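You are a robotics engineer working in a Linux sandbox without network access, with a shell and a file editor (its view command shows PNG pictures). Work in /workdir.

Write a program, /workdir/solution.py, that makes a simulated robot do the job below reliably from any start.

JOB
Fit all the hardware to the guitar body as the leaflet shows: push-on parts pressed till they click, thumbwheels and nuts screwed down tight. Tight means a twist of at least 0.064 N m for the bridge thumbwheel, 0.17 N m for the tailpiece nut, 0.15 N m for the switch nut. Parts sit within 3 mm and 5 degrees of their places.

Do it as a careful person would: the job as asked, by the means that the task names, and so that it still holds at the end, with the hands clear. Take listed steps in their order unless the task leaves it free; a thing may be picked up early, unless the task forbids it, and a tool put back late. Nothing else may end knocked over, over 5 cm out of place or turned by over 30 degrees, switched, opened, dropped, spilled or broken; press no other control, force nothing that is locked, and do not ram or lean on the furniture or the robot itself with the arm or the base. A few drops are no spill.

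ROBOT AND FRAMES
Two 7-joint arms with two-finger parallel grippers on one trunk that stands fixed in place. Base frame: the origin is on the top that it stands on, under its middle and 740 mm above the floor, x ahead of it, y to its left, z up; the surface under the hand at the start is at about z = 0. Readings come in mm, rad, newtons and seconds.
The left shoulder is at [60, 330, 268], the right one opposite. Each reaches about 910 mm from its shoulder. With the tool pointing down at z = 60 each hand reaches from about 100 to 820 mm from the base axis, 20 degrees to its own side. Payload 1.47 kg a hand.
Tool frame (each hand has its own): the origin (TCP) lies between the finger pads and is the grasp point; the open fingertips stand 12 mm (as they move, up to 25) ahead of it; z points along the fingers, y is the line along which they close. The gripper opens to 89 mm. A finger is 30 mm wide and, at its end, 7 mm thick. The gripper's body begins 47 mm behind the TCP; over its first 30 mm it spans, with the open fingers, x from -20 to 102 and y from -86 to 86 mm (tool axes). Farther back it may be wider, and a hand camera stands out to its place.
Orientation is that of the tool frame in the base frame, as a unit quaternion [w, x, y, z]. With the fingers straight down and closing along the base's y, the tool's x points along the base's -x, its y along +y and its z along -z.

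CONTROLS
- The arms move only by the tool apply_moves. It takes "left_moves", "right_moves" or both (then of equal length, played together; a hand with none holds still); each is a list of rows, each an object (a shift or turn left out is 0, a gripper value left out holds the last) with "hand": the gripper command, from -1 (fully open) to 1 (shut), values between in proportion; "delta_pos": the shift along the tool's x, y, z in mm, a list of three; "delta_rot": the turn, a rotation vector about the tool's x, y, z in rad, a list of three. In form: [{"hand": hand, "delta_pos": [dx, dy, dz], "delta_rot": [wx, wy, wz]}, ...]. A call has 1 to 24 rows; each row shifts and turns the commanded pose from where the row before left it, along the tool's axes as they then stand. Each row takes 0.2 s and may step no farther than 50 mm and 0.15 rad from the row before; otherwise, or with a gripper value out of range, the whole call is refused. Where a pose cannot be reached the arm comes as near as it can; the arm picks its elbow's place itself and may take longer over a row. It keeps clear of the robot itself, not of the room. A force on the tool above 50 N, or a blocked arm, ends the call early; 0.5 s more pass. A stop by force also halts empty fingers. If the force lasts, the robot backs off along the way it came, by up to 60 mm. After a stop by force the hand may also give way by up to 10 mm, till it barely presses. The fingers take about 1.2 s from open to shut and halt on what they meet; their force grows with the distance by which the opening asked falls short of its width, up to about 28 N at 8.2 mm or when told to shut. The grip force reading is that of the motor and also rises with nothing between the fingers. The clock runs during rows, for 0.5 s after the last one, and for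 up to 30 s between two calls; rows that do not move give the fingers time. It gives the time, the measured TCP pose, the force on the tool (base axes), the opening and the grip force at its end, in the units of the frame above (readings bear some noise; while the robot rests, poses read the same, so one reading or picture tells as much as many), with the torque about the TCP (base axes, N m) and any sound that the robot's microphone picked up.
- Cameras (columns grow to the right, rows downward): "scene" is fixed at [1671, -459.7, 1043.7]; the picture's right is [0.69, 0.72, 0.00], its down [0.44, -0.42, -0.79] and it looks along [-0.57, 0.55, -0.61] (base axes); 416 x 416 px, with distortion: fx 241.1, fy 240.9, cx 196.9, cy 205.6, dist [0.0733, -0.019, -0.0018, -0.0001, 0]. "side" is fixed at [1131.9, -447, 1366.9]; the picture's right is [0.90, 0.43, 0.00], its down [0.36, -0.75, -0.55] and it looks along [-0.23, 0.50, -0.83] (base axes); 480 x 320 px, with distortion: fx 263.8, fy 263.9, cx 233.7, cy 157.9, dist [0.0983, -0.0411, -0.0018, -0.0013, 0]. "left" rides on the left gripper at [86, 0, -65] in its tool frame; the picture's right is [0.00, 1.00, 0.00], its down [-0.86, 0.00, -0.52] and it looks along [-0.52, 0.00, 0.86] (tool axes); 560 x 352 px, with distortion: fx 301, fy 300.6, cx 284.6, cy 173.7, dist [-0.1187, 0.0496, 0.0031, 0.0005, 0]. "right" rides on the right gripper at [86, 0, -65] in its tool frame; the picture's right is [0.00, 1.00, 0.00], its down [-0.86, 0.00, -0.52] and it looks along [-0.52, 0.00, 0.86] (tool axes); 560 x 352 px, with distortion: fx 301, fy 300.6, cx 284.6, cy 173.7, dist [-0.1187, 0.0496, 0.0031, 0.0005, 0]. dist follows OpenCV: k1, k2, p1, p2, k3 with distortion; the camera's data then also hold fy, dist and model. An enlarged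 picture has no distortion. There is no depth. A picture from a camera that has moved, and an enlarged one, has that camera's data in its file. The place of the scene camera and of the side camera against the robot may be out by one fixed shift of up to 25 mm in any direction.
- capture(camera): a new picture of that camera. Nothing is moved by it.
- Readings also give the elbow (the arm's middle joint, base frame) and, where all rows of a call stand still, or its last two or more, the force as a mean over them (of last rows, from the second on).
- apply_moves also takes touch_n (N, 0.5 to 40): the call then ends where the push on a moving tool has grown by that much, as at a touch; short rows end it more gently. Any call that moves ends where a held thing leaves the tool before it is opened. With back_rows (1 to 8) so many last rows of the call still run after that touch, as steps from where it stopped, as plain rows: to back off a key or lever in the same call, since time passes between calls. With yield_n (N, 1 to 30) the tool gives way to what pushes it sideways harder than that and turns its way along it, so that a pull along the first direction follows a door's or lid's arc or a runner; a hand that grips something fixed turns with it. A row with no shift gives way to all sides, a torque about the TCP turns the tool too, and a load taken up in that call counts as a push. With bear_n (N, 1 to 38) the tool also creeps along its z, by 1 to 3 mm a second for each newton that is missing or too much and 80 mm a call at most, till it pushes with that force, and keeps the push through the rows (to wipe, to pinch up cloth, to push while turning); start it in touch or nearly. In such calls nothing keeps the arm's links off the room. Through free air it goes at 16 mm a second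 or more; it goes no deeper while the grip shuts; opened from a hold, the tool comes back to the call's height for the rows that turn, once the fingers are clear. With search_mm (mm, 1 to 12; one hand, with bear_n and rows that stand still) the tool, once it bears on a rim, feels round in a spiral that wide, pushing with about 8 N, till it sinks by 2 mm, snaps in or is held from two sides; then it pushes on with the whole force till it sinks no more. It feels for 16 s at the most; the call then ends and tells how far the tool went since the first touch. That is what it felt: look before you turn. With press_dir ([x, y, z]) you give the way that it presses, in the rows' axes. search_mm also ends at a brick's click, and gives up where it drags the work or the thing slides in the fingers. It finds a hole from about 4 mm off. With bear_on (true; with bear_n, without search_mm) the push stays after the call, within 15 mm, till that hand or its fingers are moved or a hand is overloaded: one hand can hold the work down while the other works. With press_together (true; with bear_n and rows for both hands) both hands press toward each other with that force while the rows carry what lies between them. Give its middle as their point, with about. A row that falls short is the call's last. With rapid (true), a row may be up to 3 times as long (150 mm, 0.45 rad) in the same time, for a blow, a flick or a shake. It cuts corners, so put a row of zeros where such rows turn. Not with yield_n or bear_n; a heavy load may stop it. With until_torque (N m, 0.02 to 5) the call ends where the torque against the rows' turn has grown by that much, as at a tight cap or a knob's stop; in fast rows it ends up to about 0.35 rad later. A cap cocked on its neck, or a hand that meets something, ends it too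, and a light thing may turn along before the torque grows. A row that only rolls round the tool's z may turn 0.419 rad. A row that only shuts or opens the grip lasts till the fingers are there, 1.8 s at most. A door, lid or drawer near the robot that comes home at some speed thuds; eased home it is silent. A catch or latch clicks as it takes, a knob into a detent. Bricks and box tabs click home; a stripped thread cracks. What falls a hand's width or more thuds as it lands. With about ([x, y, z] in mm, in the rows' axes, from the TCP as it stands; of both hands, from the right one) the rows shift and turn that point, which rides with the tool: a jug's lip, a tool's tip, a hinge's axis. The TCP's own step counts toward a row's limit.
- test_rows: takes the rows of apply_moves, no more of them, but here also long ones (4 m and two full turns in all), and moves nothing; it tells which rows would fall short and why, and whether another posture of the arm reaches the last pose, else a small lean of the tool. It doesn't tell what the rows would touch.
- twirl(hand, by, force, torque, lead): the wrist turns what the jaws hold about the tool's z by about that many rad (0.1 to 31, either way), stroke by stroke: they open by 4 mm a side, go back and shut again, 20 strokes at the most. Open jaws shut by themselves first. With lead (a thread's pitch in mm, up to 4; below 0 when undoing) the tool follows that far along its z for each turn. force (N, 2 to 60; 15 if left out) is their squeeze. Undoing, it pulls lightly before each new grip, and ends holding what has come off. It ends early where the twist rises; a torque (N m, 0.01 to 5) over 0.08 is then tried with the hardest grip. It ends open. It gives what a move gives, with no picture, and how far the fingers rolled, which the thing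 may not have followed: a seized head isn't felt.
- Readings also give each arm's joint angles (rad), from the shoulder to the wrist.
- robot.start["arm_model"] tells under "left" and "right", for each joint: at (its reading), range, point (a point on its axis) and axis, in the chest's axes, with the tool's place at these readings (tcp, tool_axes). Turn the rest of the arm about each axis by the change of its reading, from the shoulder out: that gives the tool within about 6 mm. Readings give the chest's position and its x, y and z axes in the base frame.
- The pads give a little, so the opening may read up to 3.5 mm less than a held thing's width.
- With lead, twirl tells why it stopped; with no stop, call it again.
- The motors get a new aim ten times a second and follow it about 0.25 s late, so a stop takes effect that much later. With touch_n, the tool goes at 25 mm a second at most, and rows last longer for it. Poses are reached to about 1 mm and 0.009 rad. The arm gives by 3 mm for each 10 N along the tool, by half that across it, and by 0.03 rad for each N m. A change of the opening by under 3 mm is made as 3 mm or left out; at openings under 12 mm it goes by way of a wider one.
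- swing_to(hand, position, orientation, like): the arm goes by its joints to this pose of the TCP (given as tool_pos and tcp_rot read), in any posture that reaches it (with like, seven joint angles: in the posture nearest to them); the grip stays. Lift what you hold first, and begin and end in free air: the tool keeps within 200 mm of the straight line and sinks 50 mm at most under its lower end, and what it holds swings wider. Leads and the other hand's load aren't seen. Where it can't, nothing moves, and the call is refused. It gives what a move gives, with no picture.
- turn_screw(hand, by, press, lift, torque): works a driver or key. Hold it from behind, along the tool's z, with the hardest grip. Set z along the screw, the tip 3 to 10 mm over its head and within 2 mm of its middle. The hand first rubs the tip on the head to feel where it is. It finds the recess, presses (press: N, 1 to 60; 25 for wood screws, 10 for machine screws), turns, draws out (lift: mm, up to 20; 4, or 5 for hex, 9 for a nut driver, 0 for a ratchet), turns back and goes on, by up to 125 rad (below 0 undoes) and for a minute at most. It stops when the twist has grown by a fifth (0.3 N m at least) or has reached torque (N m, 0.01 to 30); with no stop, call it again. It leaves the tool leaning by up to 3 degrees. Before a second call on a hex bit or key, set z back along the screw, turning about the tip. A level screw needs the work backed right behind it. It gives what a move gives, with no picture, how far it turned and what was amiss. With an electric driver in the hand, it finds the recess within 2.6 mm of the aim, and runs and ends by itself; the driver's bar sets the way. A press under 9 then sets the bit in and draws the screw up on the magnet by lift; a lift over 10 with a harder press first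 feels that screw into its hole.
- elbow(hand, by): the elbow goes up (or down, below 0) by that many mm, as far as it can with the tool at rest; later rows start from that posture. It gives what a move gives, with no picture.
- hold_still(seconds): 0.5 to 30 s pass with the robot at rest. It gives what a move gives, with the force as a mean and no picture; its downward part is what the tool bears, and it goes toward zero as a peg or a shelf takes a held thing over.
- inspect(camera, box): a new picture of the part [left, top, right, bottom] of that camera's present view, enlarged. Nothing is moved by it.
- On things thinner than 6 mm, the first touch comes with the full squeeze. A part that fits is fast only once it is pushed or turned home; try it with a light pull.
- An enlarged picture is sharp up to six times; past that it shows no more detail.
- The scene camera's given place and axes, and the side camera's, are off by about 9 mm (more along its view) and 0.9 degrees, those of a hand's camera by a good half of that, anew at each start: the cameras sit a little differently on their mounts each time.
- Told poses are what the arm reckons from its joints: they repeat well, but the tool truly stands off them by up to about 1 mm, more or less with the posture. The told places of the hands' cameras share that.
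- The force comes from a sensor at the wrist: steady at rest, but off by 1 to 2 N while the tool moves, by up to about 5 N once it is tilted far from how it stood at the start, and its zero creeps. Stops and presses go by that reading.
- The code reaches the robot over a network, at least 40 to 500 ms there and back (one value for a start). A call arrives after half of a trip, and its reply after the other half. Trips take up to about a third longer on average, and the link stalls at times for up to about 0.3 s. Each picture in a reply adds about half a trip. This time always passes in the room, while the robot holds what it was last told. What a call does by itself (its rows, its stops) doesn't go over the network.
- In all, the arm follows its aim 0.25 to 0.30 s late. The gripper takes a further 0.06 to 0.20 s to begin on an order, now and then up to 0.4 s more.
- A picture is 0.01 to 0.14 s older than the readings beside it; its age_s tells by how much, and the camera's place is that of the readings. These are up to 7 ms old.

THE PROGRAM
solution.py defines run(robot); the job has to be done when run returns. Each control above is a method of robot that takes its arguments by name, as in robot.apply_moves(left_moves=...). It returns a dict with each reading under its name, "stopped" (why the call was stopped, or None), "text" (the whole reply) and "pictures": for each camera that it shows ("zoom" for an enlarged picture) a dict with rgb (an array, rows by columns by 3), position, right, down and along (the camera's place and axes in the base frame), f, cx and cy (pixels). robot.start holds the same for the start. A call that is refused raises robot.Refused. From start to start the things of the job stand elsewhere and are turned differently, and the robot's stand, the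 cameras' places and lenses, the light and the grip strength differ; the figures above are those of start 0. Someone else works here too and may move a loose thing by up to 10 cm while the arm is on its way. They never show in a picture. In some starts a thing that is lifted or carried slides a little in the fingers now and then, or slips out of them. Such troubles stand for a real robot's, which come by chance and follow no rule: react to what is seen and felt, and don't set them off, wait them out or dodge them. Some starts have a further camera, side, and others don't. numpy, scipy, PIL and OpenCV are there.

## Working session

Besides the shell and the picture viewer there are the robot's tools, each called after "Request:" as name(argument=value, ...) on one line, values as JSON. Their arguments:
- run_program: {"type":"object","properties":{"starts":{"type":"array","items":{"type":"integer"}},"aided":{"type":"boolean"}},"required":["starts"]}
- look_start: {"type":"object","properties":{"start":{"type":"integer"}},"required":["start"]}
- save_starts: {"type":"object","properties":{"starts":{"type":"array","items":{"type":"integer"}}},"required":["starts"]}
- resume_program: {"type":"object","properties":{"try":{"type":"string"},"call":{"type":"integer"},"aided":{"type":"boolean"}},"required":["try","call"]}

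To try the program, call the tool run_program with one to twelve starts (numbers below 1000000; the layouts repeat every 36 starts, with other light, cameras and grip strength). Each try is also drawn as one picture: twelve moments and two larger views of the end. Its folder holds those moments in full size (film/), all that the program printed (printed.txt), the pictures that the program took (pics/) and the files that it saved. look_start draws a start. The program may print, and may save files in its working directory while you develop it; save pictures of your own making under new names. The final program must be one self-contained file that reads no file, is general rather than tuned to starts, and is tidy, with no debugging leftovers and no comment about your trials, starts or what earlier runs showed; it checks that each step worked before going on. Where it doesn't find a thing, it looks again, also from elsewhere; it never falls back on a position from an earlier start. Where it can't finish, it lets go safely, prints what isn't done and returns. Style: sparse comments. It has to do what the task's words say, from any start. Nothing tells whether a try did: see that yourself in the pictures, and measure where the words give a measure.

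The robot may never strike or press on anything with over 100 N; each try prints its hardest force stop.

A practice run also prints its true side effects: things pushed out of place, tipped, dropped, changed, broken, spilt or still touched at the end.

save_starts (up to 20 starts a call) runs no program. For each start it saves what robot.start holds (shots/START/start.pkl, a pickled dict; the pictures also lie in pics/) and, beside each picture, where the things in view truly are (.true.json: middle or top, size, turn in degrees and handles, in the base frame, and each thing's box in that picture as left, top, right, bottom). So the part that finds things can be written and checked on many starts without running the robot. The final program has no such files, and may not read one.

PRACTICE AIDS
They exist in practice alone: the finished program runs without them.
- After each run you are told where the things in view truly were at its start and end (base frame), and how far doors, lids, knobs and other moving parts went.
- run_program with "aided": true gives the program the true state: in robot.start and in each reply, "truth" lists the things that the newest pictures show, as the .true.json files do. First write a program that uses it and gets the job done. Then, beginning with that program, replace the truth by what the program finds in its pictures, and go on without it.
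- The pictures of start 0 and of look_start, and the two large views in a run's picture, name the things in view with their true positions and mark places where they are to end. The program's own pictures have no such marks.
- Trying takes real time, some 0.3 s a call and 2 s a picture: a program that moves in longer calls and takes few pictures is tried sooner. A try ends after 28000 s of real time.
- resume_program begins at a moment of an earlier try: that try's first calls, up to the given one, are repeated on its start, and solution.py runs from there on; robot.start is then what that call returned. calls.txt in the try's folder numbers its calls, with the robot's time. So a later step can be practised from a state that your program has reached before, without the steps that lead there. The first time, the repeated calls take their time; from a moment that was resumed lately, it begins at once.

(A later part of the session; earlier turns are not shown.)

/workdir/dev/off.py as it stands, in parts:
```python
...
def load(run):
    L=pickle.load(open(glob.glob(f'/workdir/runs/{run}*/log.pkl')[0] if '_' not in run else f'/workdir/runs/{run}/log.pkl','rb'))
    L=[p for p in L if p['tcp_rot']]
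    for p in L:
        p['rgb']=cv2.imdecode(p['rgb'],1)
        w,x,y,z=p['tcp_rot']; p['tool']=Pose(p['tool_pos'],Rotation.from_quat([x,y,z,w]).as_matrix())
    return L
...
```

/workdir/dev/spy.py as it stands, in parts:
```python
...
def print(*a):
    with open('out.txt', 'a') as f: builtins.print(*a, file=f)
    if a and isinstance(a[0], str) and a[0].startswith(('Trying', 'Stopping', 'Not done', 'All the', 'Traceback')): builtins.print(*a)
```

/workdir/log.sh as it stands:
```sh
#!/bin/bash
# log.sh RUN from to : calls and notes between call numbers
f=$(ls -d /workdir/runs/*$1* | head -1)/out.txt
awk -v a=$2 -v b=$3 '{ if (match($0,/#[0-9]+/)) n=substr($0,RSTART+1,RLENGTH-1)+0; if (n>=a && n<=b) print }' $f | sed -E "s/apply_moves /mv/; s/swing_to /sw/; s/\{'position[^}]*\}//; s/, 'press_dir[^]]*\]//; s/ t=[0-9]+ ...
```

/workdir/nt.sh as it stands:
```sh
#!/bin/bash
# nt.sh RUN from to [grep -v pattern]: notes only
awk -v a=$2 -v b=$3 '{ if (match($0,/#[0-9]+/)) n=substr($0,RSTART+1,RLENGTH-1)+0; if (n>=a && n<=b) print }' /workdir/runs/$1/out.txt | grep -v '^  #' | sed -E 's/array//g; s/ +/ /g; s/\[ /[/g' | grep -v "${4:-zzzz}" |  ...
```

```bash
cd /workdir; ./log.sh 038_start227 680 740 | cut -c1-170; ls runs/038_start227 runs/038_start227/film; cat pic.py
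```

```text
 #680 mvl p=[440.2,80.0,137.0] F=[-0.2,0.0,0.0] w=19.2 
 #681 mvl p=[432.7,59.7,136.2] F=[0.1,-0.5,0.3] w=19.2 
 #682 mvl p=[432.5,59.5,136.4] F=[0.2,-0.3,0.5] w=0.0 g=22.2 
 #683 mvl T p=[431.5,59.0,120.3] F=[0.2,-0.3,0.4] w=0.0 g=21.7 
 #684 mvl T p=[431.0,58.8,99.5] F=[0.1,-0.3,0.5] w=0.0 g=21.5 
 #685 mvl p=[430.5,59.0,135.9] F=[0.1,-0.3,0.1] w=0.0 g=22.0 
 #686 mvl p=[430.8,59.0,135.8] F=[0.2,-0.3,0.2] w=60.4 
#687 guitar [519.74 -68.43 -0.47] 89.7 support 0.93
#687 check proud [-0.04 -0.07 0. ] support 0.26 colour 0.0
Trying again: the switch tip is not on its place.
 #688 mvl p=[430.4,59.1,165.2] F=[0.2,-0.5,0.4] w=60.4 
 #689 swl p=[390.3,88.9,207.7] F=[0.2,-0.1,0.1] w=60.4 
#690 above [(0.11,([423.,68.,59.])),(0.11,([434.,70.,55.])),(0.09,([437.,68.,63.]))]
 #691 swl p=[380.6,430.2,260.1] F=[0.3,-0.5,0.5] w=60.4 
 #692 swr p=[359.0,-1.0,310.2] F=[1.4,0.2,-0.1] w=60.4 
 #695 swr p=[547.1,-0.3,310.1] F=[1.4,0.1,0.3] w=60.4 
 #698 swr p=[380.3,-429.7,260.5] F=[0.1,-0.2,-0.5] w=60.4 
 #699 swl p=[357.8,360.3,310.0] F=[0.7,-0.2,0.4] w=60.4 
 #702 swl p=[380.2,430.2,260.2] F=[0.2,-0.4,0.7] w=60.4 
 #703 swr p=[467.6,-69.5,348.1] F=[1.2,0.3,-0.1] w=60.4 
#704 find guitar [520.49 -67.82 0. ] 0.82
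 #705 swr p=[358.0,-359.7,309.8] F=[1.0,0.4,-0.2] w=60.4 
 #708 swr p=[548.4,-359.4,310.8] F=[1.1,0.1,-0.3] w=60.4 
 #711 swr p=[358.1,0.7,310.3] F=[1.5,0.3,-0.2] w=60.4 
 #714 swr p=[547.0,0.2,310.0] F=[1.3,0.1,0.0] w=60.4 
 #717 swr p=[380.6,-429.7,259.9] F=[0.1,-0.2,-0.3] w=60.4 
 #718 swl p=[358.3,359.5,310.6] F=[0.7,0.4,0.5] w=60.4 
 #721 swl p=[548.4,360.2,310.1] F=[0.6,0.2,0.4] w=60.4 
#723 lead switch tip [ 406.25 -433.75 8. ] 0.45
 #724 swl p=[380.0,429.9,260.3] F=[0.2,0.0,0.4] w=60.4 
 #725 swr p=[357.7,-418.5,190.0] F=[1.6,0.3,-0.3] w=60.4 
#726 above [(0.14,([ 431.,-438.,4.])),(0.14,([ 430.,-437.,13.])),(0.13,([ 398.,-440.,18.]))]
#726 lead switch tip [ 417.5 -395. 8. ] 0.45
 #727 mvr p=[367.3,-386.6,176.5] F=[1.2,0.5,0.1] w=60.4 
#728 above [(0.16,([ 398.,-396.,3.])),(0.15,([ 430.,-396.,8.])),(0.14,([ 431.,-396.,4.]))]
#728 lead switch tip [ 478.75 -208.75 42. ] 0.45
 #729 swr p=[430.2,-222.9,207.6] F=[1.2,0.2,0.0] w=60.4 
#730 above [(0.06,([ 479.,-204.,52.])),(0.04,([ 482.,-217.,46.])),(0.04,([ 479.,-214.,59.]))]
#730 lead switch tip [ 506.25 -207.5 42. ] 0.45
 #731 mvr p=[457.2,-221.4,207.3] F=[1.1,0.0,-0.2] w=60.4 
#732 above [(0.07,([ 506.,-206.,53.])),(0.07,([ 489.,-209.,55.])),(0.06,([ 491.,-208.,55.]))]
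#732 lead switch tip [ 478.75 -161.25 42. ] 0.45
 #733 mvr p=[430.6,-180.8,207.9] F=[1.0,0.0,-0.1] w=60.4 
#734 above [(0.15,([ 481.,-145.,53.])),(0.13,([ 479.,-141.,53.])),(0.13,([ 481.,-145.,55.]))]
#734 lead switch tip [ 507.5 -158.75 42. ] 0.45
 #735 mvr p=[460.3,-176.0,206.6] F=[1.0,0.1,-0.1] w=60.4 
#736 above [(0.12,([ 483.,-148.,53.])),(0.09,([ 483.,-161.,54.])),(0.09,([ 497.,-156.,53.]))]
#736 lead switch tip [ 472.5 -116.25 42. ] 0.45
 #737 swr p=[380.4,-430.1,259.8] F=[0.1,0.1,-0.4] w=60.4 
 #738 swl p=[437.3,-79.0,207.5] F=[0.3,0.2,0.1] w=60.4 
#739 above [(0.11,([ 492.,-107.,52.])),(0.1,([ 491.,-106.,56.])),(0.1,([ 481.,-140.,53.]))]
#739 lead switch tip [ 472.5 -100. 42. ] 0.45
 #740 mvl p=[437.8,-63.0,206.8] F=[0.4,0.1,0.4] w=60.4 
runs/038_start227:
calls.txt
film
film.png
log.pkl
out.txt
pics
printed.txt
solution.py

runs/038_start227/film:
00_0s.png
01_20s.png
02_58s.png
03_112s.png
04_227s.png
05_281s.png
06_471s.png
07_694s.png
08_1021s.png
09_1257s.png
10_1723s.png
11_1814s.png
#!/usr/bin/env python3
# pic.py RUN cols scale n n a-b ... : pictures by Spy number
exec(open('/workdir/dev/off.py').read())
run=os.path.basename(glob.glob(f'/workdir/runs/*{sys.argv[1]}*')[0]) if (os:=__import__('os')) else 0
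L=load(run); sel=[]
for a in sys.argv[4:]:
    lo,hi=(map(int,a.split('-')) if '-' in a else (int(a),int(a))); sel+=[p for p in L if lo<=p['n']<=hi]
ims=[]
for p in sel:
    im=(255*(p['rgb'][:,:,::-1]/p['white'][::-1]/255).clip(0,1)**.7).astype(np.uint8).copy() if 'white' in p else p['rgb'][:,:,::-1].copy()
    im=cv2.resize(im,(560,352)); cv2.putText(im,str(p['n']),(3,22),0,.8,(0,255,255),2); ims.append(im)
mont(ims,'/workdir/tmp/a.png',int(sys.argv[2]),float(sys.argv[3]))
```

```bash
cd /workdir; for s in 221 223 225 226 230 231 232 233 234 237 279; do echo "-- $s"; awk '/== switch tip/,/== /{print}' runs/038_start$s/out.txt >/dev/null; sed -n '/== switch tip/,/== black\|== knob\|== .*knob/p' runs/038_start$s/out.txt | grep "probe\|held\|pressed\|eased\|check" | cut -c1-130; done
```

```text
-- 221
#580 held [ 0.03 -0.53  0.08] 0.0 0.73 [ 0.   -0.54  0.22] 0.01 0.74
#583 probe [-1.26 -3.8 ] off [0.12 4.29] proud 2.8
#585 probe [0. 0.] off [ 0.59 -0.32] proud 0.5
#596 pressed 33 heard True proud -0.0
#600 check proud [ 0.02  0.05 -0.92] support 0.82 colour 1.0
-- 223
#545 held [-2.26  0.93  0.62] 0.0 0.81 [ 0.32  1.13 -1.26] 0.03 0.86
#548 probe [-3.39  2.12] off [0.22 4.13] proud 0.2
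#550 probe [0. 0.] off [ 0.14 -0.19] proud -0.4
#551   eased -1.9
#562 pressed 23 heard True proud -0.7
#566 check proud [ 0.01  0.01 -0.86] support 0.76 colour 1.0
-- 225
#661 held [ 0.5   0.68 -0.33] 0.0 0.86 [ 1.95  0.69 -1.54] 0.02 0.9
#664 probe [-3.87  1.02] off [-0.11  3.76] proud 2.3
#666 probe [0. 0.] off [ 0.09 -0.2 ] proud 2.5
#670   eased -1.7
#682 pressed 23 heard True proud -0.5
#687 check proud [ 0.01  0.01 -0.86] support 0.83 colour 1.0
-- 226
#645 held [ 0.62 -1.01 -0.1 ] 0.0 0.76 [ 0.62 -0.97  0.99] 0.05 0.93
#648 probe [-3.63  1.69] off [0.28 3.95] proud 3.1
#650 probe [0. 0.] off [ 0.17 -0.39] proud 0.8
#662 pressed 33 heard True proud -1.5
#667 check proud [ 0.05  0.07 -0.9 ] support 0.84 colour 1.0
-- 230
#576 held [ 1.1  -0.73 -0.18] 0.0 0.82 [ 0.22 -0.68  1.23] 0.02 0.92
#579 probe [-3.79  1.29] off [-0.25  4.27] proud 5.6
#581 probe [0. 0.] off [-0.32 -0.3 ] proud 4.9
#582   eased 4.0
#595 pressed 33 heard True proud -1.2
#599 check proud [ 0.03  0.04 -1.02] support 0.82 colour 1.0
-- 231
#634 held [-0.12 -0.53  0.16] 0.0 0.89 [ 0.73 -0.55 -0.39] 0.02 0.92
#637 probe [-3.43  2.06] off [0.   4.25] proud 2.9
#639 probe [0. 0.] off [ 0.05 -0.24] proud 0.4
#652 pressed 33 heard True proud -1.2
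#656 check proud [ 0.   -0.01 -0.89] support 0.8 colour 1.0
-- 232
#783 held [ 1.96  0.58 -0.66] -0.0 0.85 [0.62 0.44 1.39] 0.03 0.9
#786 probe [-3.66  1.62] off [-0.32  4.  ] proud 7.5
#790 probe [0. 0.] off [ 0.72 -0.59] proud 4.8
#801 pressed 23 heard True proud -0.6
#805 check proud [ 0.05  0.07 -1.14] support 0.82 colour 1.0
-- 233
#644 held [-2.34 -0.35  0.98] 0.0 0.54 [2.91 1.85 0.17] 0.03 0.82
#647 probe [-3.29  2.27] off [-0.27  3.95] proud 5.7
#649 probe [0. 0.] off [ 0.33 -0.72] proud 3.0
#659 pressed 23 heard True proud -1.0
#663 check proud [ 0.06  0.05 -1.11] support 0.71 colour 1.0
-- 234
#641 held [-1.7  -0.57  0.89] 0.0 0.82 [-0.29 -0.69  0.15] 0.04 0.91
#644 probe [-3.68  1.58] off [-0.61  3.49] proud 1.2
#646 probe [0. 0.] off [-0.16 -0.07] proud -1.0
#657 pressed 33 heard True proud -0.4
#660 check proud [ 0.06  0.1  -0.45] support 0.78 colour 1.0
-- 237
#634 held [ 1.53 -1.65 -0.32] 0.0 0.84 [ 1.67 -1.62 -0.  ] 0.03 0.92
#637 probe [-3.51  1.91] off [0.12 3.69] proud 3.4
#639 probe [0. 0.] off [0.54 0.14] proud 3.5
#640   eased 3.5
#643 probe [1.2 0. ] off [-0.38 -0.73] proud 3.2
#645   eased 0.4
#648 probe [-1.2  0. ] off [1.01 0.57] proud 3.5
#649   eased 3.4
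#652 probe [0.6  1.04] off [-1.05 -0.7 ] proud 1.4
#663 pressed 23 heard True proud -0.8
#668 check proud [ 0.02  0.02 -0.89] support 0.82 colour 1.0
-- 279
#671 held [ 2.72 -0.06 -0.88] -0.0 0.77 [ 1.16 -0.05  1.47] 0.03 0.91
#674 probe [-3.48  1.98] off [0.33 3.53] proud 5.7
#676 probe [0. 0.] off [-0.14  0.74] proud 3.7
#677   eased 1.9
#689 pressed 23 heard True proud -0.0
#694 check proud [ 0.05  0.05 -0.84] support 0.82 colour 1.0
```

```bash
cd /workdir; ./pic.py 038_start227 3 0.9 672 673 687 690 693 694; python3 - <<'E'
import json,glob
f=sorted(glob.glob('/workdir/shots/*/pics/*scene*.true.json'))
print(len(f))
for g in f[:40]:
    d=json.load(open(g))
    d=d if isinstance(d,list) else d.get('things',d)
    for t in d:
        if 'leaf' in t['name'] or 'stand' in t['name']: print(g.split('/')[3], {k:v for k,v in t.items() if k!='box'})
E
```

```text
36
```

View /workdir/tmp/a.png

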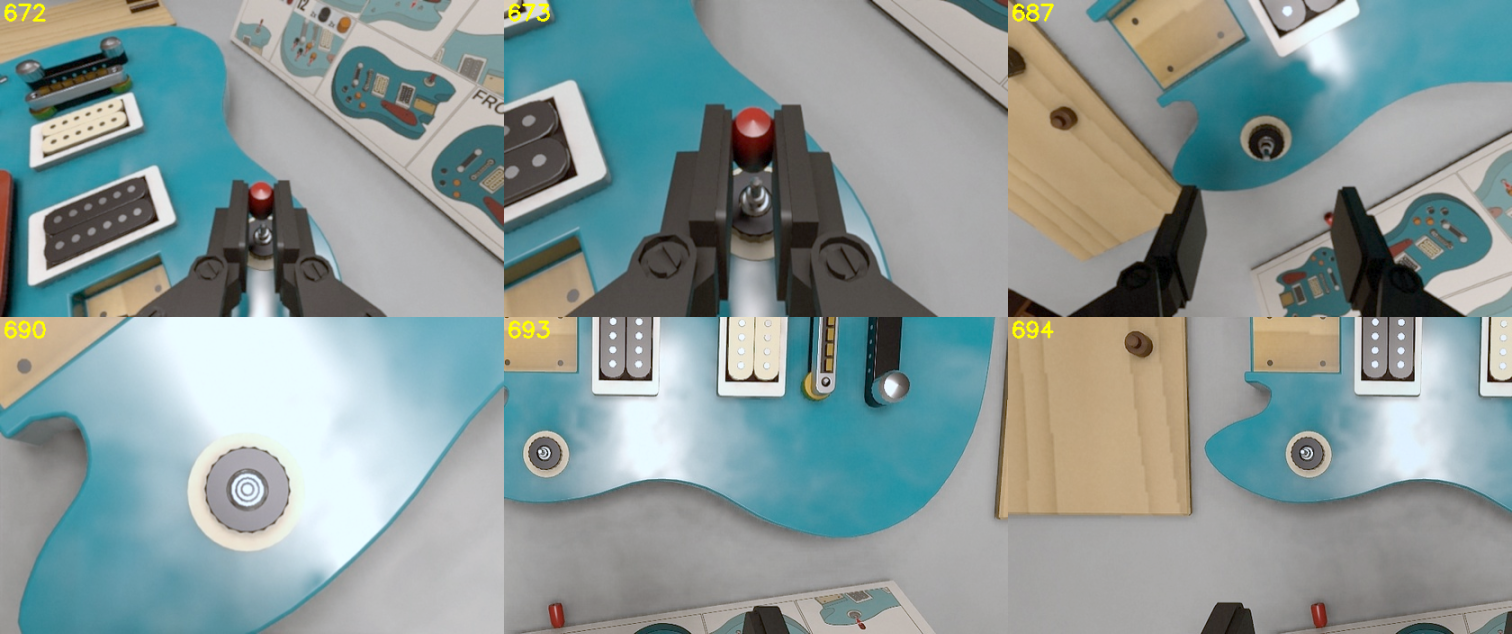

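View /workdir/runs/038_start227/film.png

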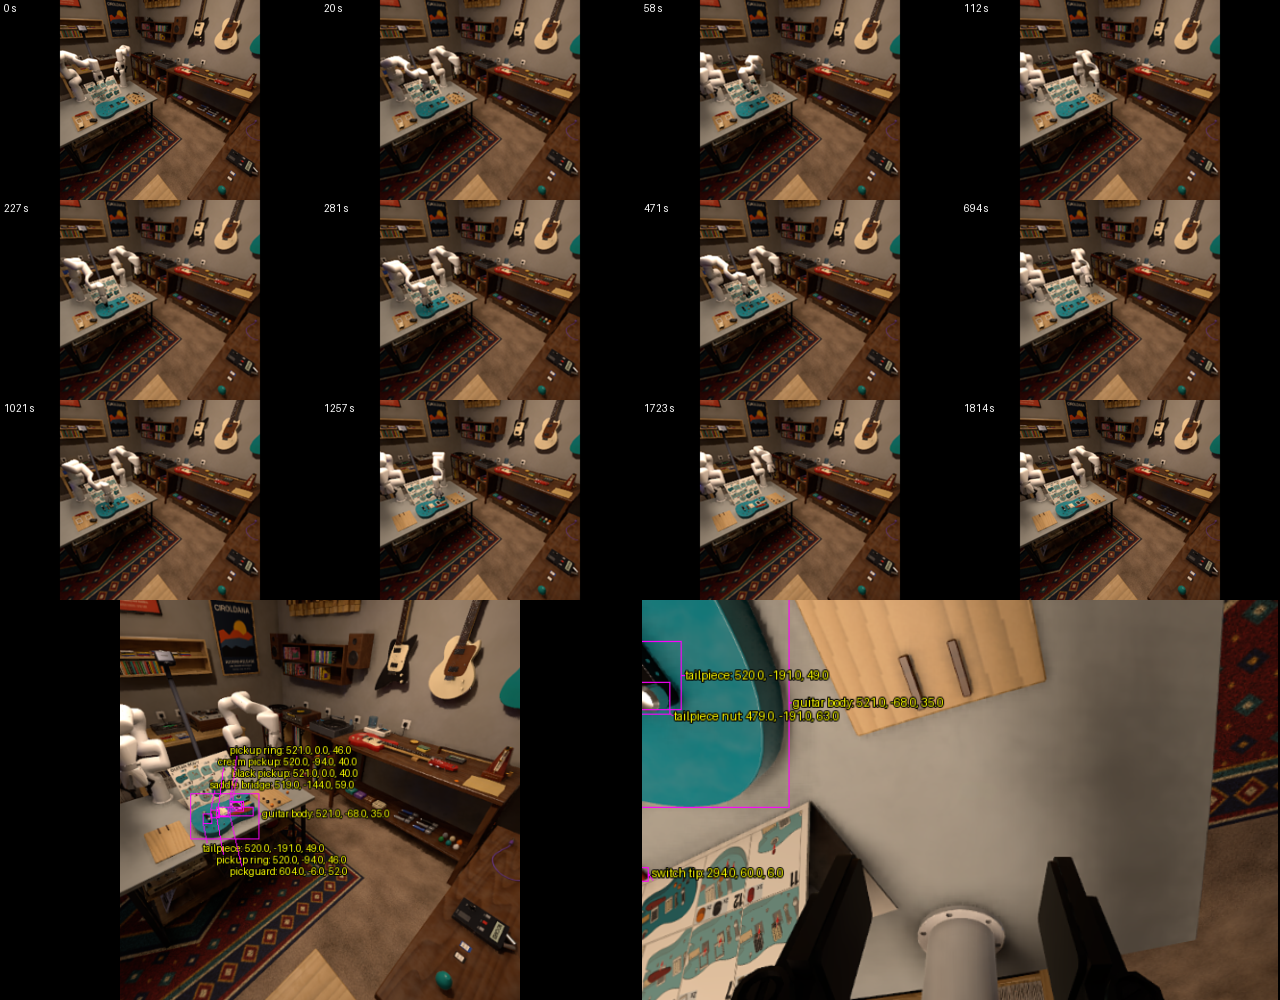

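```bash
cd /workdir; cat src/30_models.py
```

```text
# ---------------------------------------------------------------- the guitar and its hardware (mm)

TOP = 42.
BODY = curve([176, 35.3, 164.4, 37.1, 157.9, 43.3, 159.4, 51.3, 166.4, 59.2, 184.4, 66, 200.5, 75, 208.7, 83.4,
              207, 93.3, 196.6, 105.7, 180.1, 116.2, 159.1, 124.5, 136.4, 127.2, 110, 125.1, 83.6, 119.2, 60.5, 111.5,
              37.4, 109.1, 17.6, 111.2, -2.2, 117.5, -22.1, 127.9, -45, 139.3, -71.5, 147.6, -101.2, 151.7,
              -129.1, 147.2, -151.8, 137.1, -171.6, 120.3, -188.2, 95.9, -200.3, 68.1, -206.8, 36.8, -209.3, 3.7,
              -210.1, -32.7, -205.9, -64.1, -197.6, -90.7, -183.3, -116.2, -161.9, -136.7, -138.3, -150.2,
              -114.4, -153.8, -88, -150.1, -65.2, -142.4, -45.8, -131.4, -25.7, -120.2, -2.2, -113.2, 20.9, -111.6,
              44, -113.6, 66.9, -118.7, 93.4, -122.8, 119.9, -122.4, 142.8, -119.3, 156.9, -113, 165, -104.7,
              166.7, -95.4, 160.1, -88.1, 147.9, -76.5, 137.9, -66.7, 133.6, -58.4, 136.4, -49.1, 143, -40.8,
              151.2, -36.7, 162.8, -35.5, 176, -35.7], 420, closed=False)
PLATE = curve([-43.9, 20.7, -49.9, 20, -54.7, 16.4, -59, 12.7, -59.7, 7.4, -57.4, 1.2, -52.6, -3.7, -47.6, -6.3,
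               -29.5, -12.9, -9, -19.5, 10.4, -25.1, 26.2, -29.5, 39.8, -31.9, 51.6, -32.3, 64, -31.3, 72.9, -28.8,
               76.9, -25.3, 79, -19.7, 78.8, -14.1, 76.1, -6.3, 70.4, 2.8, 62.8, 11.9, 57, 16.7, 50.1, 19.5,
               42.1, 20.7], 80, closed=False)
CAVITIES, POTS = (-26, 68), ((-158, -82), (-132, -121), (-100, -87), (-72, -122))
SWITCH = (128, 90)
GUITAR = Shape(
    [lathe((2.35, 43), (2.35, 61.7), (1.45, 63.1), at=(-76, v)) for v in (37, -37)]
    + [lathe((2.9, 43), (2.9, 63.5), (1.8, 65.2), at=(-124, v)) for v in (41, -41)]
    + [lathe((3, 44), (3, 54.3), (2, 55.8), at=pot) for pot in POTS]
    + [lathe((2.5, 50), (2.5, 55.6), (1.6, 57), at=(u, -78)) for u in (12, 92)]
    + [lathe((5.5, 44), (5.5, 52), at=SWITCH), lathe((3.6, 52), (3.6, 58), at=SWITCH),
       lathe((2, 58), (2, 68.8), (1.27, 70), at=SWITCH)],
    [raised(oblong(w, h, at=(u, 0)), z) for u in CAVITIES for w, h, z in ((40.5, 72, 41.55), (6.8, 20.8, 26.4))]
    + [raised(circle(1.85, (u, v), 8), 26.4) for u in (120, 162) for v in (18, -18)],
    [raised(BODY, 40.73)], step=2.)


def bulk():
    """Points all over the guitar's top, its sides and its posts."""
    grid = np.mgrid[-210:210:4., -155:155:4.].reshape(2, -1).T
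    top = [(u, v) for u, v in grid if cv2.pointPolygonTest(BODY.astype(np.float32), (u, v), False) > 0
           and all(abs(u - cavity) > 20 or abs(v) > 36 for cavity in CAVITIES) and (u < 105 or abs(v) > 28)]
    return np.r_[raised(top, TOP - 3), prism(BODY, 10, 25), GUITAR.P[GUITAR.P[:, 2] > TOP]]


SOLID = bulk()


def bores(r, height, *places):
    """The two mouths of holes that go right through."""
    return [raised(circle(r, (x, 0))[::way], z) for x in places for z, way in ((height, 1), (0, -1))]


def row(length, y, z):
    return np.array([[x, y, z] for x in np.linspace(-length / 2, length / 2, 9)])


class Kind:
    """A sort of part. Its frame has the origin under its middle, z up and x along its length.

    The fingers close across `width` with their tips at the height `hold`; `skin` is where its colour shows.
    It is looked for rolled about its x by up to `roll` degrees."""

    def __init__(self, name, colour, solids, loops, skin, width, hold, period=0., roll=90):
        self.name, self.colour, self.skin, self.width, self.hold, self.period = name, colour, skin, width, hold, period
        self.rolls = range(0, roll + 1, 30)
        self.shape = Shape(solids, loops, step=2. if period else 1.)
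        self.points = np.concatenate(solids)
        self.planes = faces(self.points)
        self.base, self.height = solids[0][:, 2].max(), self.points[:, 2].max()
        self.radius = np.linalg.norm(self.points[:, :2], axis=1).max()
        self.middle = self.height / 2 * Z

    def resting(self, roll):
        """Its pose on a level top when rolled about its x."""
        R = turn(roll * X)
        return Pose([0, -(R @ self.middle)[1], -(self.points @ R[2]).min()], R)

    def bottom(self, pose):
        return pose(self.points)[:, 2].min()

    def likeness(self, views, pose):
        """How well the colour at that place suits it, from 0 to 1."""
        def seen_in(view):
            r, g, b = view.colours(pose(skin)).T + 4
            tint = np.array([np.median(r + g + b) / 3 / view.grey, np.percentile(g / r, 25), np.median((g - b) / r)])
            return math.exp(-(((tint - tint.clip(*np.transpose(colour))) / [0.15, 0.07, 0.08]) ** 2).sum())

        skin, colour, least = self.skin, self.colour, 0.
        if colour is CHROME and pose.R[2, 2] < 0:  # its flat underside mirrors whatever is above
            least = 1.
        elif colour is BRASS and tilted(pose):
            colour = DULL_BRASS
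        elif self in PICKUPS and not upright(pose):
            skin, colour, least = skin * [1, 1, 0], BASE_PLATE, 0.85 if lying(pose) else 0.6
        # Glare spoils single views of metal and of black, and makes them look like cream or orange.
        return max(least, (np.mean if colour in (CREAM, ORANGE) else max)([seen_in(view) for view in views]))


def rim(r, z):
    return raised(circle(r + 0.01), z + 0.01)


def knob(name, colour):
    body = lathe((10.95, 0), (11, 15.1), (10.85, 15.5), (10.5, 15.8), (7.4, 17.5), (3.9, 18.6), (0.3, 19))
    return Kind(name, colour, [body], [rim(3.3, 0)[::-1]], np.r_[rim(7.5, 13), rim(4, 15)], 22.7, 3.6, roll=180)


def pickup(name, colour):
    bobbins = [prism(oblong(70, 18.7, 9.35, (0, y)), 21, 27.3) for y in (9.5, -9.5)]
    poles = [raised(circle(2.55, (x, y), 8), 27.4) for x in range(-25, 26, 10) for y in (9.45, -9.45)]
    return Kind(name, colour, [prism(oblong(68, 36), 0, 21), prism(oblong(69, 36.4), 0, 3)] + bobbins, poles,
                np.concatenate([row(50, y, 27) for y in (-15.5, -3.5, 3.5, 15.5)]), 38.1, 18, math.pi, 180)


# Colours, as bounds on the lightness against the surroundings, on green / red and on (green - blue) / red.
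BLACK, DARK = [(0, .45), (.65, 9), (-9, .25)], [(0, 1.), (.65, 9), (-9, .13)]
CREAM, CHROME = [(1.2, 9), (.8, 9), (-9, .25)], [(.6, 9), (.75, 9), (-9, .15)]
BRASS, ORANGE = [(.5, 9), (.68, 1.4), (-9, 9)], [(.3, 9), (.42, .62), (.3, 9)]
DULL_BRASS, BASE_PLATE = [(.1, 9)] + BRASS[1:], [(0, 9), (.45, 1.1), (.33, 9)]
RED, MAROON, ANY = [(0, 9), (0, .4), (-9, .2)], [(0, 9), (0, .75), (-9, .12)], [(-9, 9)] * 3

WHEEL = Kind('thumbwheel', BRASS, [lathe((11.1, 0), (10.75, 7.5))], bores(2.8, 7.5, 0), rim(7, 7.4), 22.5, 2)
NUT = Kind('tailpiece nut', CHROME, [lathe((11.05, 0), (11.2, 9.9), (9, 13.1), (4.6, 15.2), (0.3, 16))],
           [rim(9, 13.1), rim(3.3, 0)[::-1]], np.r_[rim(7, 13), rim(4, 14)], 22.7, 2.5, roll=180)
COLLAR = Kind('switch nut', DARK, [lathe((12.15, 0), (12.2, 7.9))], bores(6.05, 7.9, 0), rim(9, 7.8), 24.3, 2.3)
WASHER = Kind('switch washer', CREAM, [lathe((17.4, 0), (17.4, 2))], bores(6.1, 2, 0), rim(13, 2), 34.8, -3, roll=60)
TIP = Kind('switch tip', RED, [lathe((5.3, 0), (6.2, 2.7), (6.2, 15.2), (4.45, 19.1), (0.3, 19.4))],
           [rim(2.4, 0)[::-1]], np.r_[rim(2.5, 7), rim(2.5, 13)], 12.2, 8, roll=180)
HOLDER = Kind('holder', DARK, [lathe((9.9, 0), (9.9, 4.3))], bores(6.5, 4.3, 0), rim(8.2, 4), 20, 1)
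POST = Kind('post', DARK, [lathe((9.1, 0), (9.1, 10)), lathe((5, 10), (5, 15))], [rim(5, 10)], rim(7, 10), 18, 1)
TAILPIECE = Kind('tailpiece', DARK, [prism(oblong(103.1, 18.4, 8.8), 0, 13.3)], bores(4.1, 13.3, -41, 41),
                 row(64, 0, 12), 18.7, 3.6, math.pi)
SADDLES = [prism(oblong(8.5, 6.5, at=(x, 0)), 10.2, 14.6) for x in np.linspace(-26, 26, 6)]
BRIDGE = Kind('bridge', ANY, [prism(oblong(89.3, 13.6, 5.3), 0, 10.2)] + SADDLES,
              bores(3.1, 10.2, -37, 37) + [raised(oblong(61, 9.3), 10.21)], row(60, 0, 6), 13.9, 3, math.pi)
RING = Kind('pickup ring', CREAM, [prism(oblong(91.7, 49.9, 3.3), 0, 7.75)],
            [raised(oblong(71.4, 39.5), 7.75), raised(oblong(71.4, 39.5)[::-1], 0)],
            raised(oblong(82, 44.7, 4), 7.5), 49.9, 2, math.pi, 30)
GUARD = Kind('pickguard', MAROON, [prism(PLATE, 0, 3.7)], bores(3.15, 3.7, -40, 40),
             np.r_[row(90, 10, 3), row(60, -6, 3) + 20 * X], 53, -5, 2 * math.pi, 30)
BLACK_KNOB, ORANGE_KNOB = knob('black knob', BLACK), knob('orange knob', ORANGE)
BLACK_PICKUP, CREAM_PICKUP = PICKUPS = pickup('black pickup', DARK), pickup('cream pickup', CREAM)
LOOKALIKES = ((WHEEL, NUT, COLLAR, BLACK_KNOB, ORANGE_KNOB, HOLDER, POST), (TAILPIECE, BRIDGE), PICKUPS)
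LARGE = (TAILPIECE, BRIDGE, RING, GUARD, *PICKUPS)


class Seat:
    """A part's place on the guitar, and the heights of its underside where it meets its post,
    where it comes to rest on it and where it is home."""

    def __init__(self, kind, at, meets, rests, home, torque=0., clicks=False):
        self.kind, self.torque, self.clicks = kind, torque, clicks
        self.meets, self.rests, self.home = meets, rests, home
        self.pose = flat(*at, home, math.pi / 2 if kind.period == math.pi else 0)


LEAFLET = ([Seat(WHEEL, (-76, v), 63.1, 45.7, 42.6, torque=0.09) for v in (37, -37)]
           + [Seat(TAILPIECE, (-124, 0), 65.2, 42.4, 42.4)]
           + [Seat(NUT, (-124, v), 65.2, 60.3, 55.5, torque=0.22) for v in (41, -41)]
           + [Seat(BRIDGE, (-76, 0), 63.1, 51.2, 51.2)]
           + [Seat(kind, (u, 0), TOP, 27.5, 26.3, clicks=True)
              for kind, u in zip((CREAM_PICKUP, BLACK_PICKUP), CAVITIES)]
           + [Seat(RING, (u, 0), 53.6, 43.3, 41.9, clicks=True) for u in CAVITIES]
           + [Seat(GUARD, (52, -78), 57, 52, 50, clicks=True), Seat(WASHER, SWITCH, 70, 53, 42.2),
              Seat(COLLAR, SWITCH, 70, 50.4, 44.3, torque=0.2), Seat(TIP, SWITCH, 70, 67, 60.3, clicks=True)]
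           + [Seat(kind, pot, 55.8, 47, 44.6, clicks=True)
              for kind, pot in zip([BLACK_KNOB] * 2 + [ORANGE_KNOB] * 2, POTS)])
```

```bash
cd /workdir; ./nt.sh 038_start232 380 560 "guitar\|lead" | head -90; grep -i "ring" runs/038_start232/printed.txt | head
```

```text
#384 check proud [0.02 -0.15 -0.11] support 0.64 colour 1.0
#384 == pickup ring [-26. 0. 41.9]
#387 above [(np.float64(0.98), ([546., -309., 12.])), (np.float64(0.98), ([546., -309., 12.])), (np.float64(0.98), ([546., -309., 12.]))]
#387 grip own 0.0 crowd 0.0 clash 0.0 strain 0.08 roll 1.25
#391 identify pickup ring 0.95 [] [545.82 -308.96 11.88] tilt 0.0
#391 grip own 0.0 crowd 0.0 clash 0.0 strain 0.08 roll 1.25
Trying again: the right hand was stopped on its way (stopped in row 8 (right hand): the held thing left the tool; the commanded pose is now 
#403 above [(np.float64(0.38), ([535., -141., 55.])), (np.float64(0.28), ([534., -137., 57.]))]
#403 grip own 0.6 crowd 1.74 clash 1.38 strain 0.07 roll -1.17
#407 identify pickup ring 0.37 [] [538.2 -139.13 50.35] tilt 0.44
#419 above [(np.float64(0.98), ([499., -427., 12.])), (np.float64(0.98), ([499., -427., 12.])), (np.float64(0.98), ([499., -427., 12.]))]
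#419 grip own 0.15 crowd 1.41 clash 0.0 strain 0.01 roll 0.39
#423 identify pickup ring 0.94 [] [498.54 -427.15 11.88] tilt 0.0
#423 grip own 0.15 crowd 1.42 clash 0.0 strain 0.01 roll 0.39
Trying again: the right hand was stopped on its way (stopped in row 10 (right hand): the held thing left the tool; the commanded pose is now
#433 above []
#438 above [(np.float64(0.73), ([532., -169., 61.])), (np.float64(0.73), ([532., -169., 62.])), (np.float64(0.73), ([532., -169., 60.]))]
#438 grip own 0.15 crowd 1.58 clash 0.0 strain 0.01 roll 0.48
#442 identify pickup ring 0.54 [] [532.23 -169.27 57.73] tilt 0.08
#442 grip own 0.15 crowd 5.9 clash 0.0 strain 0.01 roll -0.38
#447 identify pickup ring 0.24 [] [508.71 -131.49 29.19] tilt 0.13
#450 above [(np.float64(0.67), ([531., -171., 36.])), (np.float64(0.6), ([531., -170., 50.])), (np.float64(0.58), ([531., -170., 51.]))]
#450 grip own 3 crowd 0.0 clash 6.01 strain 0.05 roll -1.05
#454 identify pickup ring 0.38 [] [529.8 -170.98 46.75] tilt 0.15
#463 above [(np.float64(0.11), ([502., -283., 2.])), (np.float64(0.1), ([505., -289., 25.])), (np.float64(0.09), ([504., -286., 12.]))]
#487 above [(np.float64(0.63), ([531., -171., 33.])), (np.float64(0.61), ([531., -170., 47.])), (np.float64(0.59), ([531., -170., 49.]))]
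#487 grip own 0.6 crowd 2.72 clash 6.36 strain 0.01 roll 0.47
#491 identify pickup ring 0.57 [] [532.11 -170.01 61.24] tilt 0.14
#494 above [(np.float64(0.64), ([532., -169., 60.])), (np.float64(0.61), ([531., -174., 43.])), (np.float64(0.47), ([509., -134., 46.]))]
#494 grip own 0.15 crowd 1.32 clash 0.0 strain 0.01 roll 0.47
#498 identify pickup ring 0.54 [] [533.08 -169.86 57.84] tilt 0.08
#498 grip own 3 crowd 0.06 clash 5.77 strain 0.07 roll 1.15
#503 identify pickup ring 0.33 [] [508.37 -126.48 43.54] tilt 0.33
#506 above [(np.float64(0.73), ([532., -169., 61.])), (np.float64(0.66), ([530., -173., 30.])), (np.float64(0.66), ([531., -170., 55.]))]
#506 grip own 0.15 crowd 1.03 clash 0.0 strain 0.01 roll 0.48
#510 identify pickup ring 0.56 [] [532.02 -169.4 59. ] tilt 0.1
#513 above [(np.float64(0.6), ([530., -172., 35.])), (np.float64(0.5), ([532., -170., 53.])), (np.float64(0.43), ([532., -171., 54.]))]
#513 grip own 0.6 crowd 2.85 clash 5.46 strain 0.01 roll 0.46
#517 identify pickup ring 0.65 [] [530.47 -171.09 63.07] tilt 0.19
#517 grip own 0.15 crowd 1.32 clash 0.0 strain 0.01 roll 0.46
#524 contact [507.83 -146.67 85.12] [-8.3 -32.13 15.88] [-1.3 0.8 7.3]
Trying again: something is in the way of the fingers at the pickup ring.
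#532 above [(np.float64(0.59), ([537., -167., 71.])), (np.float64(0.55), ([535., -166., 70.])), (np.float64(0.46), ([538., -168., 78.]))]
#532 grip own 0.15 crowd 1.36 clash 0.7 strain 0.01 roll 0.52
#536 identify pickup ring 0.79 [] [536.58 -168.35 52.31] tilt 0.28
#536 grip own 0.6 crowd 1.51 clash 0.0 strain 0.01 roll 0.51
#544 held [-0.83 -0.03 -0.86] 0.01 0.7 [-0.94 -0.02 -0.73] 0.01 0.71
#547 probe [0. 0.] off [-0.11 -0.24] proud -0.8
#555 check proud [0.18 -0.05 1.02] support 0.81 colour 1.0
Trying again: something is in the way of the fingers at the pickup ring.
Not done: the pickup ring may not be fully home.
```

```bash
cd /workdir; ./log.sh 038_start232 392 418 | cut -c1-170;  ./log.sh 038_start232 537 590 | cut -c1-170; ./pic.py 038_start232 4 0.7 391 403 407 419 438 442 517 532 536 544 555 566
```

```text
 #392 mvr p=[545.2,-309.8,113.9] F=[0.3,0.6,-0.7] w=56.4 
 #393 mvr p=[545.6,-308.8,113.9] F=[0.2,0.7,-0.9] w=56.4 
 #394 mvr p=[545.9,-309.1,74.2] F=[0.0,0.7,-0.9] w=56.4 
 #395 mvr T p=[546.0,-309.3,31.8] F=[0.3,0.7,-0.7] w=56.4 
 #396 mvr p=[546.2,-309.3,32.2] F=[0.5,0.6,-0.6] w=50.1 g=27.3 
 #397 mvr p=[546.5,-309.5,112.7] F=[0.3,0.6,-0.7] w=50.1 g=27.3 
 #398 mvr p=[523.0,-118.5,110.8] F=[0.1,0.5,-0.8] w=28.3 g=1.0 STOP:row 8 the held thing left the tool 
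Trying again: the right hand was stopped on its way (stopped in row 8 (right hand): the held thing left the tool; the commanded pose is now the measured one).
 #399 mvr p=[522.9,-118.5,110.8] F=[0.3,0.6,-0.7] w=34.8 
 #400 mvr p=[522.7,-118.9,114.0] F=[0.2,0.7,-1.0] w=34.8 
 #401 mvr p=[522.7,-118.7,165.2] F=[0.4,0.6,-0.8] w=34.8 
 #402 swr p=[477.3,-140.1,207.6] F=[0.5,0.8,-2.0] w=34.8 
#403 above [(np.float64(0.38),([ 535.,-141.,55.])),(np.float64(0.28),([ 534.,-137.,57.]))]
#403 grip own 0.6 crowd 1.74 clash 1.38 strain 0.07 roll -1.17
 #404 mvr p=[477.0,-139.3,206.9] F=[0.2,0.6,-1.6] w=60.1 
 #405 swr p=[535.6,-140.9,165.3] F=[0.3,0.5,-0.7] w=60.1 
 #406 mvr p=[534.1,-141.0,113.8] F=[0.4,0.7,-0.6] w=60.1 
#407 identify pickup ring 0.37 [] [ 538.2 -139.13 50.35] tilt 0.44
 #408 mvr p=[534.2,-140.5,164.5] F=[0.4,0.3,-0.6] w=60.1 
 #409 swr p=[548.0,0.1,309.3] F=[0.1,1.0,-1.9] w=60.1 
 #412 swr p=[357.9,0.2,310.6] F=[0.5,0.9,-1.8] w=60.1 
 #415 swr p=[548.3,-360.1,310.3] F=[0.4,0.7,-1.8] w=60.1 
#417 lead pickup ring [ 498.29 -427.31 7.19] 0.75
 #418 swr p=[448.4,-416.9,172.8] F=[0.6,0.9,-1.9] w=60.1 
 #537 mvr p=[536.8,-166.9,114.1] F=[0.5,0.4,-0.4] w=56.8 
 #538 mvr p=[555.8,-155.6,113.9] F=[0.1,0.3,0.4] w=56.8 
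 #539 mvr T p=[554.9,-155.2,72.2] F=[0.0,0.7,2.4] w=56.8 
 #540 mvr p=[555.5,-156.0,72.4] F=[1.3,-0.7,3.0] w=50.1 g=27.5 
 #541 mvr p=[554.7,-155.9,117.4] F=[0.2,0.4,0.0] w=50.1 g=27.4 
 #542 mvr p=[537.6,-55.2,113.3] F=[0.4,0.4,-0.7] w=50.1 g=27.4 
#544 held [-0.83 -0.03 -0.86] 0.01 0.7 [-0.94 -0.02 -0.73] 0.01 0.71
#544 guitar [515.46 -30.65 0.22] 89.58 support 0.7
 #545 mvr p=[537.9,-57.0,87.3] F=[0.6,0.7,-0.2] w=50.1 g=27.9 
 #546 mvr p=[537.8,-56.9,80.9] F=[0.6,0.2,-0.5] w=50.1 g=27.8 
 #547 mvr T p=[537.9,-56.6,66.8] F=[0.3,0.4,0.1] w=50.1 g=27.3 STOP:row 12 touch 
#547 probe [0. 0.] off [-0.11 -0.24] proud -0.8
 #548 mvr p=[537.9,-56.5,66.7] F=[0.4,0.6,-0.4] w=56.8 
 #549 mvr p=[537.1,-57.1,113.9] F=[0.4,0.4,-0.4] w=56.8 
 #550 mvr p=[515.8,-57.2,114.4] F=[0.4,0.4,-0.2] w=56.8 
 #551 mvr p=[515.7,-57.1,114.2] F=[0.4,0.3,-0.4] w=42.0 
 #552 mvr T p=[516.3,-56.0,86.1] F=[0.7,0.1,0.2] w=42.0 STOP:row 7 touch 
 #553 mvr p=[515.8,-56.4,113.8] F=[0.1,0.7,-0.3] w=42.0 
 #554 mvr p=[516.0,-56.3,113.8] F=[0.4,0.6,-0.4] w=60.1 
#555 guitar [515.51 -30.24 0.06] 89.57 support 0.85
#555 check proud [ 0.18 -0.05 1.02] support 0.81 colour 1.0
 #556 mvr p=[516.0,-56.3,113.8] F=[0.5,0.6,-0.4] w=60.1 
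 #557 mvr p=[515.4,-55.6,113.7] F=[0.4,0.6,-0.5] w=60.1 
 #558 mvr p=[515.5,-55.6,113.8] F=[0.3,0.6,-0.7] w=42.0 
 #559 mvr T p=[515.3,-56.3,86.0] F=[0.5,0.3,0.3] w=42.0 STOP:row 7 touch 
 #560 mvr p=[514.9,-56.6,113.8] F=[0.3,0.6,-0.5] w=42.0 
 #561 mvr p=[515.0,-56.3,114.0] F=[0.4,0.5,-0.6] w=60.1 
#562 guitar [515.6 -30.49 0.25] 89.55 support 0.82
#562 check proud [0.21 0.08 1.09] support 0.8 colour 1.0
 #563 mvr p=[515.0,-56.3,114.0] F=[0.3,0.7,-0.6] w=60.1 
 #564 mvr p=[515.0,-56.3,114.0] F=[0.3,0.5,-0.6] w=60.1 
 #565 mvr p=[515.1,-56.3,114.0] F=[0.4,0.7,-0.5] w=42.0 
 #566 mvr T p=[515.5,-57.0,86.0] F=[0.2,0.3,0.1] w=42.0 STOP:row 7 touch 
 #567 mvr p=[515.0,-56.6,113.8] F=[0.1,0.4,-0.4] w=42.0 
 #568 mvr p=[515.3,-56.4,113.9] F=[0.2,0.8,-0.6] w=60.1 
#569 guitar [515.33 -30.27 0.07] 89.56 support 0.85
#569 check proud [ 0.22 -0.01 1.01] support 0.81 colour 1.0
#569 == pickup ring [68. 0. 41.9]
#569 lead pickup ring [ 524.75 -194.92 14.14] 0.56
 #570 mvr p=[515.6,-56.9,165.0] F=[0.2,0.6,-0.6] w=60.1 
 #571 swr p=[475.8,-208.9,179.4] F=[0.2,0.6,-1.9] w=60.1 
#572 above [(np.float64(0.06),([ 532.,-177.,45.])),(np.float64(0.06),([ 531.,-176.,52.])),(np.float64(0.04),([ 528.,-188.,27.]))]
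#572 lead pickup ring [ 529.91 -149.82 33.04] 0.49
 #573 mvr p=[482.2,-168.6,198.4] F=[0.2,0.7,-1.8] w=60.1 
#574 above [(np.float64(0.1),([ 533.,-156.,55.])),(np.float64(0.09),([ 529.,-147.,48.])),(np.float64(0.09),([ 532.,-140.,29.]))]
#574 lead pickup ring [ 509.46 -147.9 39.87] 0.45
 #575 mvr p=[462.7,-166.6,205.0] F=[0.2,0.7,-1.5] w=60.1 
#576 above [(np.float64(0.21),([ 513.,-139.,62.])),(np.float64(0.16),([ 511.,-135.,43.])),(np.float64(0.13),([ 509.,-138.,26.]))]
#576 lead pickup ring [ 498.75 -180. 42. ] 0.45
 #577 mvr p=[449.8,-196.4,207.9] F=[0.1,0.6,-2.0] w=60.1 
#578 above [(np.float64(0.14),([ 512.,-173.,30.])),(np.float64(0.05),([ 498.,-185.,59.])),(np.float64(0.04),([ 505.,-176.,46.]))]
#578 lead pickup ring [ 512.5 -207.5 8. ] 0.45
 #579 mvr p=[463.4,-221.1,173.4] F=[0.1,0.6,-1.6] w=60.1 
#580 above [(np.float64(0.2),([ 502.,-190.,54.])),(np.float64(0.2),([ 516.,-218.,4.])),(np.float64(0.18),([ 515.,-224.,-6.]))]
#580 lead pickup ring [ 530.03 -179.82 38.52] 0.44
 #581 mvr p=[481.5,-194.8,203.8] F=[0.2,1.0,-1.7] w=60.1 
#582 above [(np.float64(0.12),([ 530.,-178.,36.])),(np.float64(0.12),([ 530.,-177.,44.])),(np.float64(0.1),([ 531.,-177.,49.]))]
 #583 swr p=[463.0,-30.5,348.4] F=[0.6,0.7,-2.0] w=60.1 
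#584 find guitar [515.01 -29.71 0. ] 0.76
 #585 swr p=[357.7,-360.0,309.7] F=[0.5,0.8,-1.8] w=60.1 
 #588 swr p=[547.1,-360.4,309.9] F=[0.5,1.0,-2.0] w=60.1 
```

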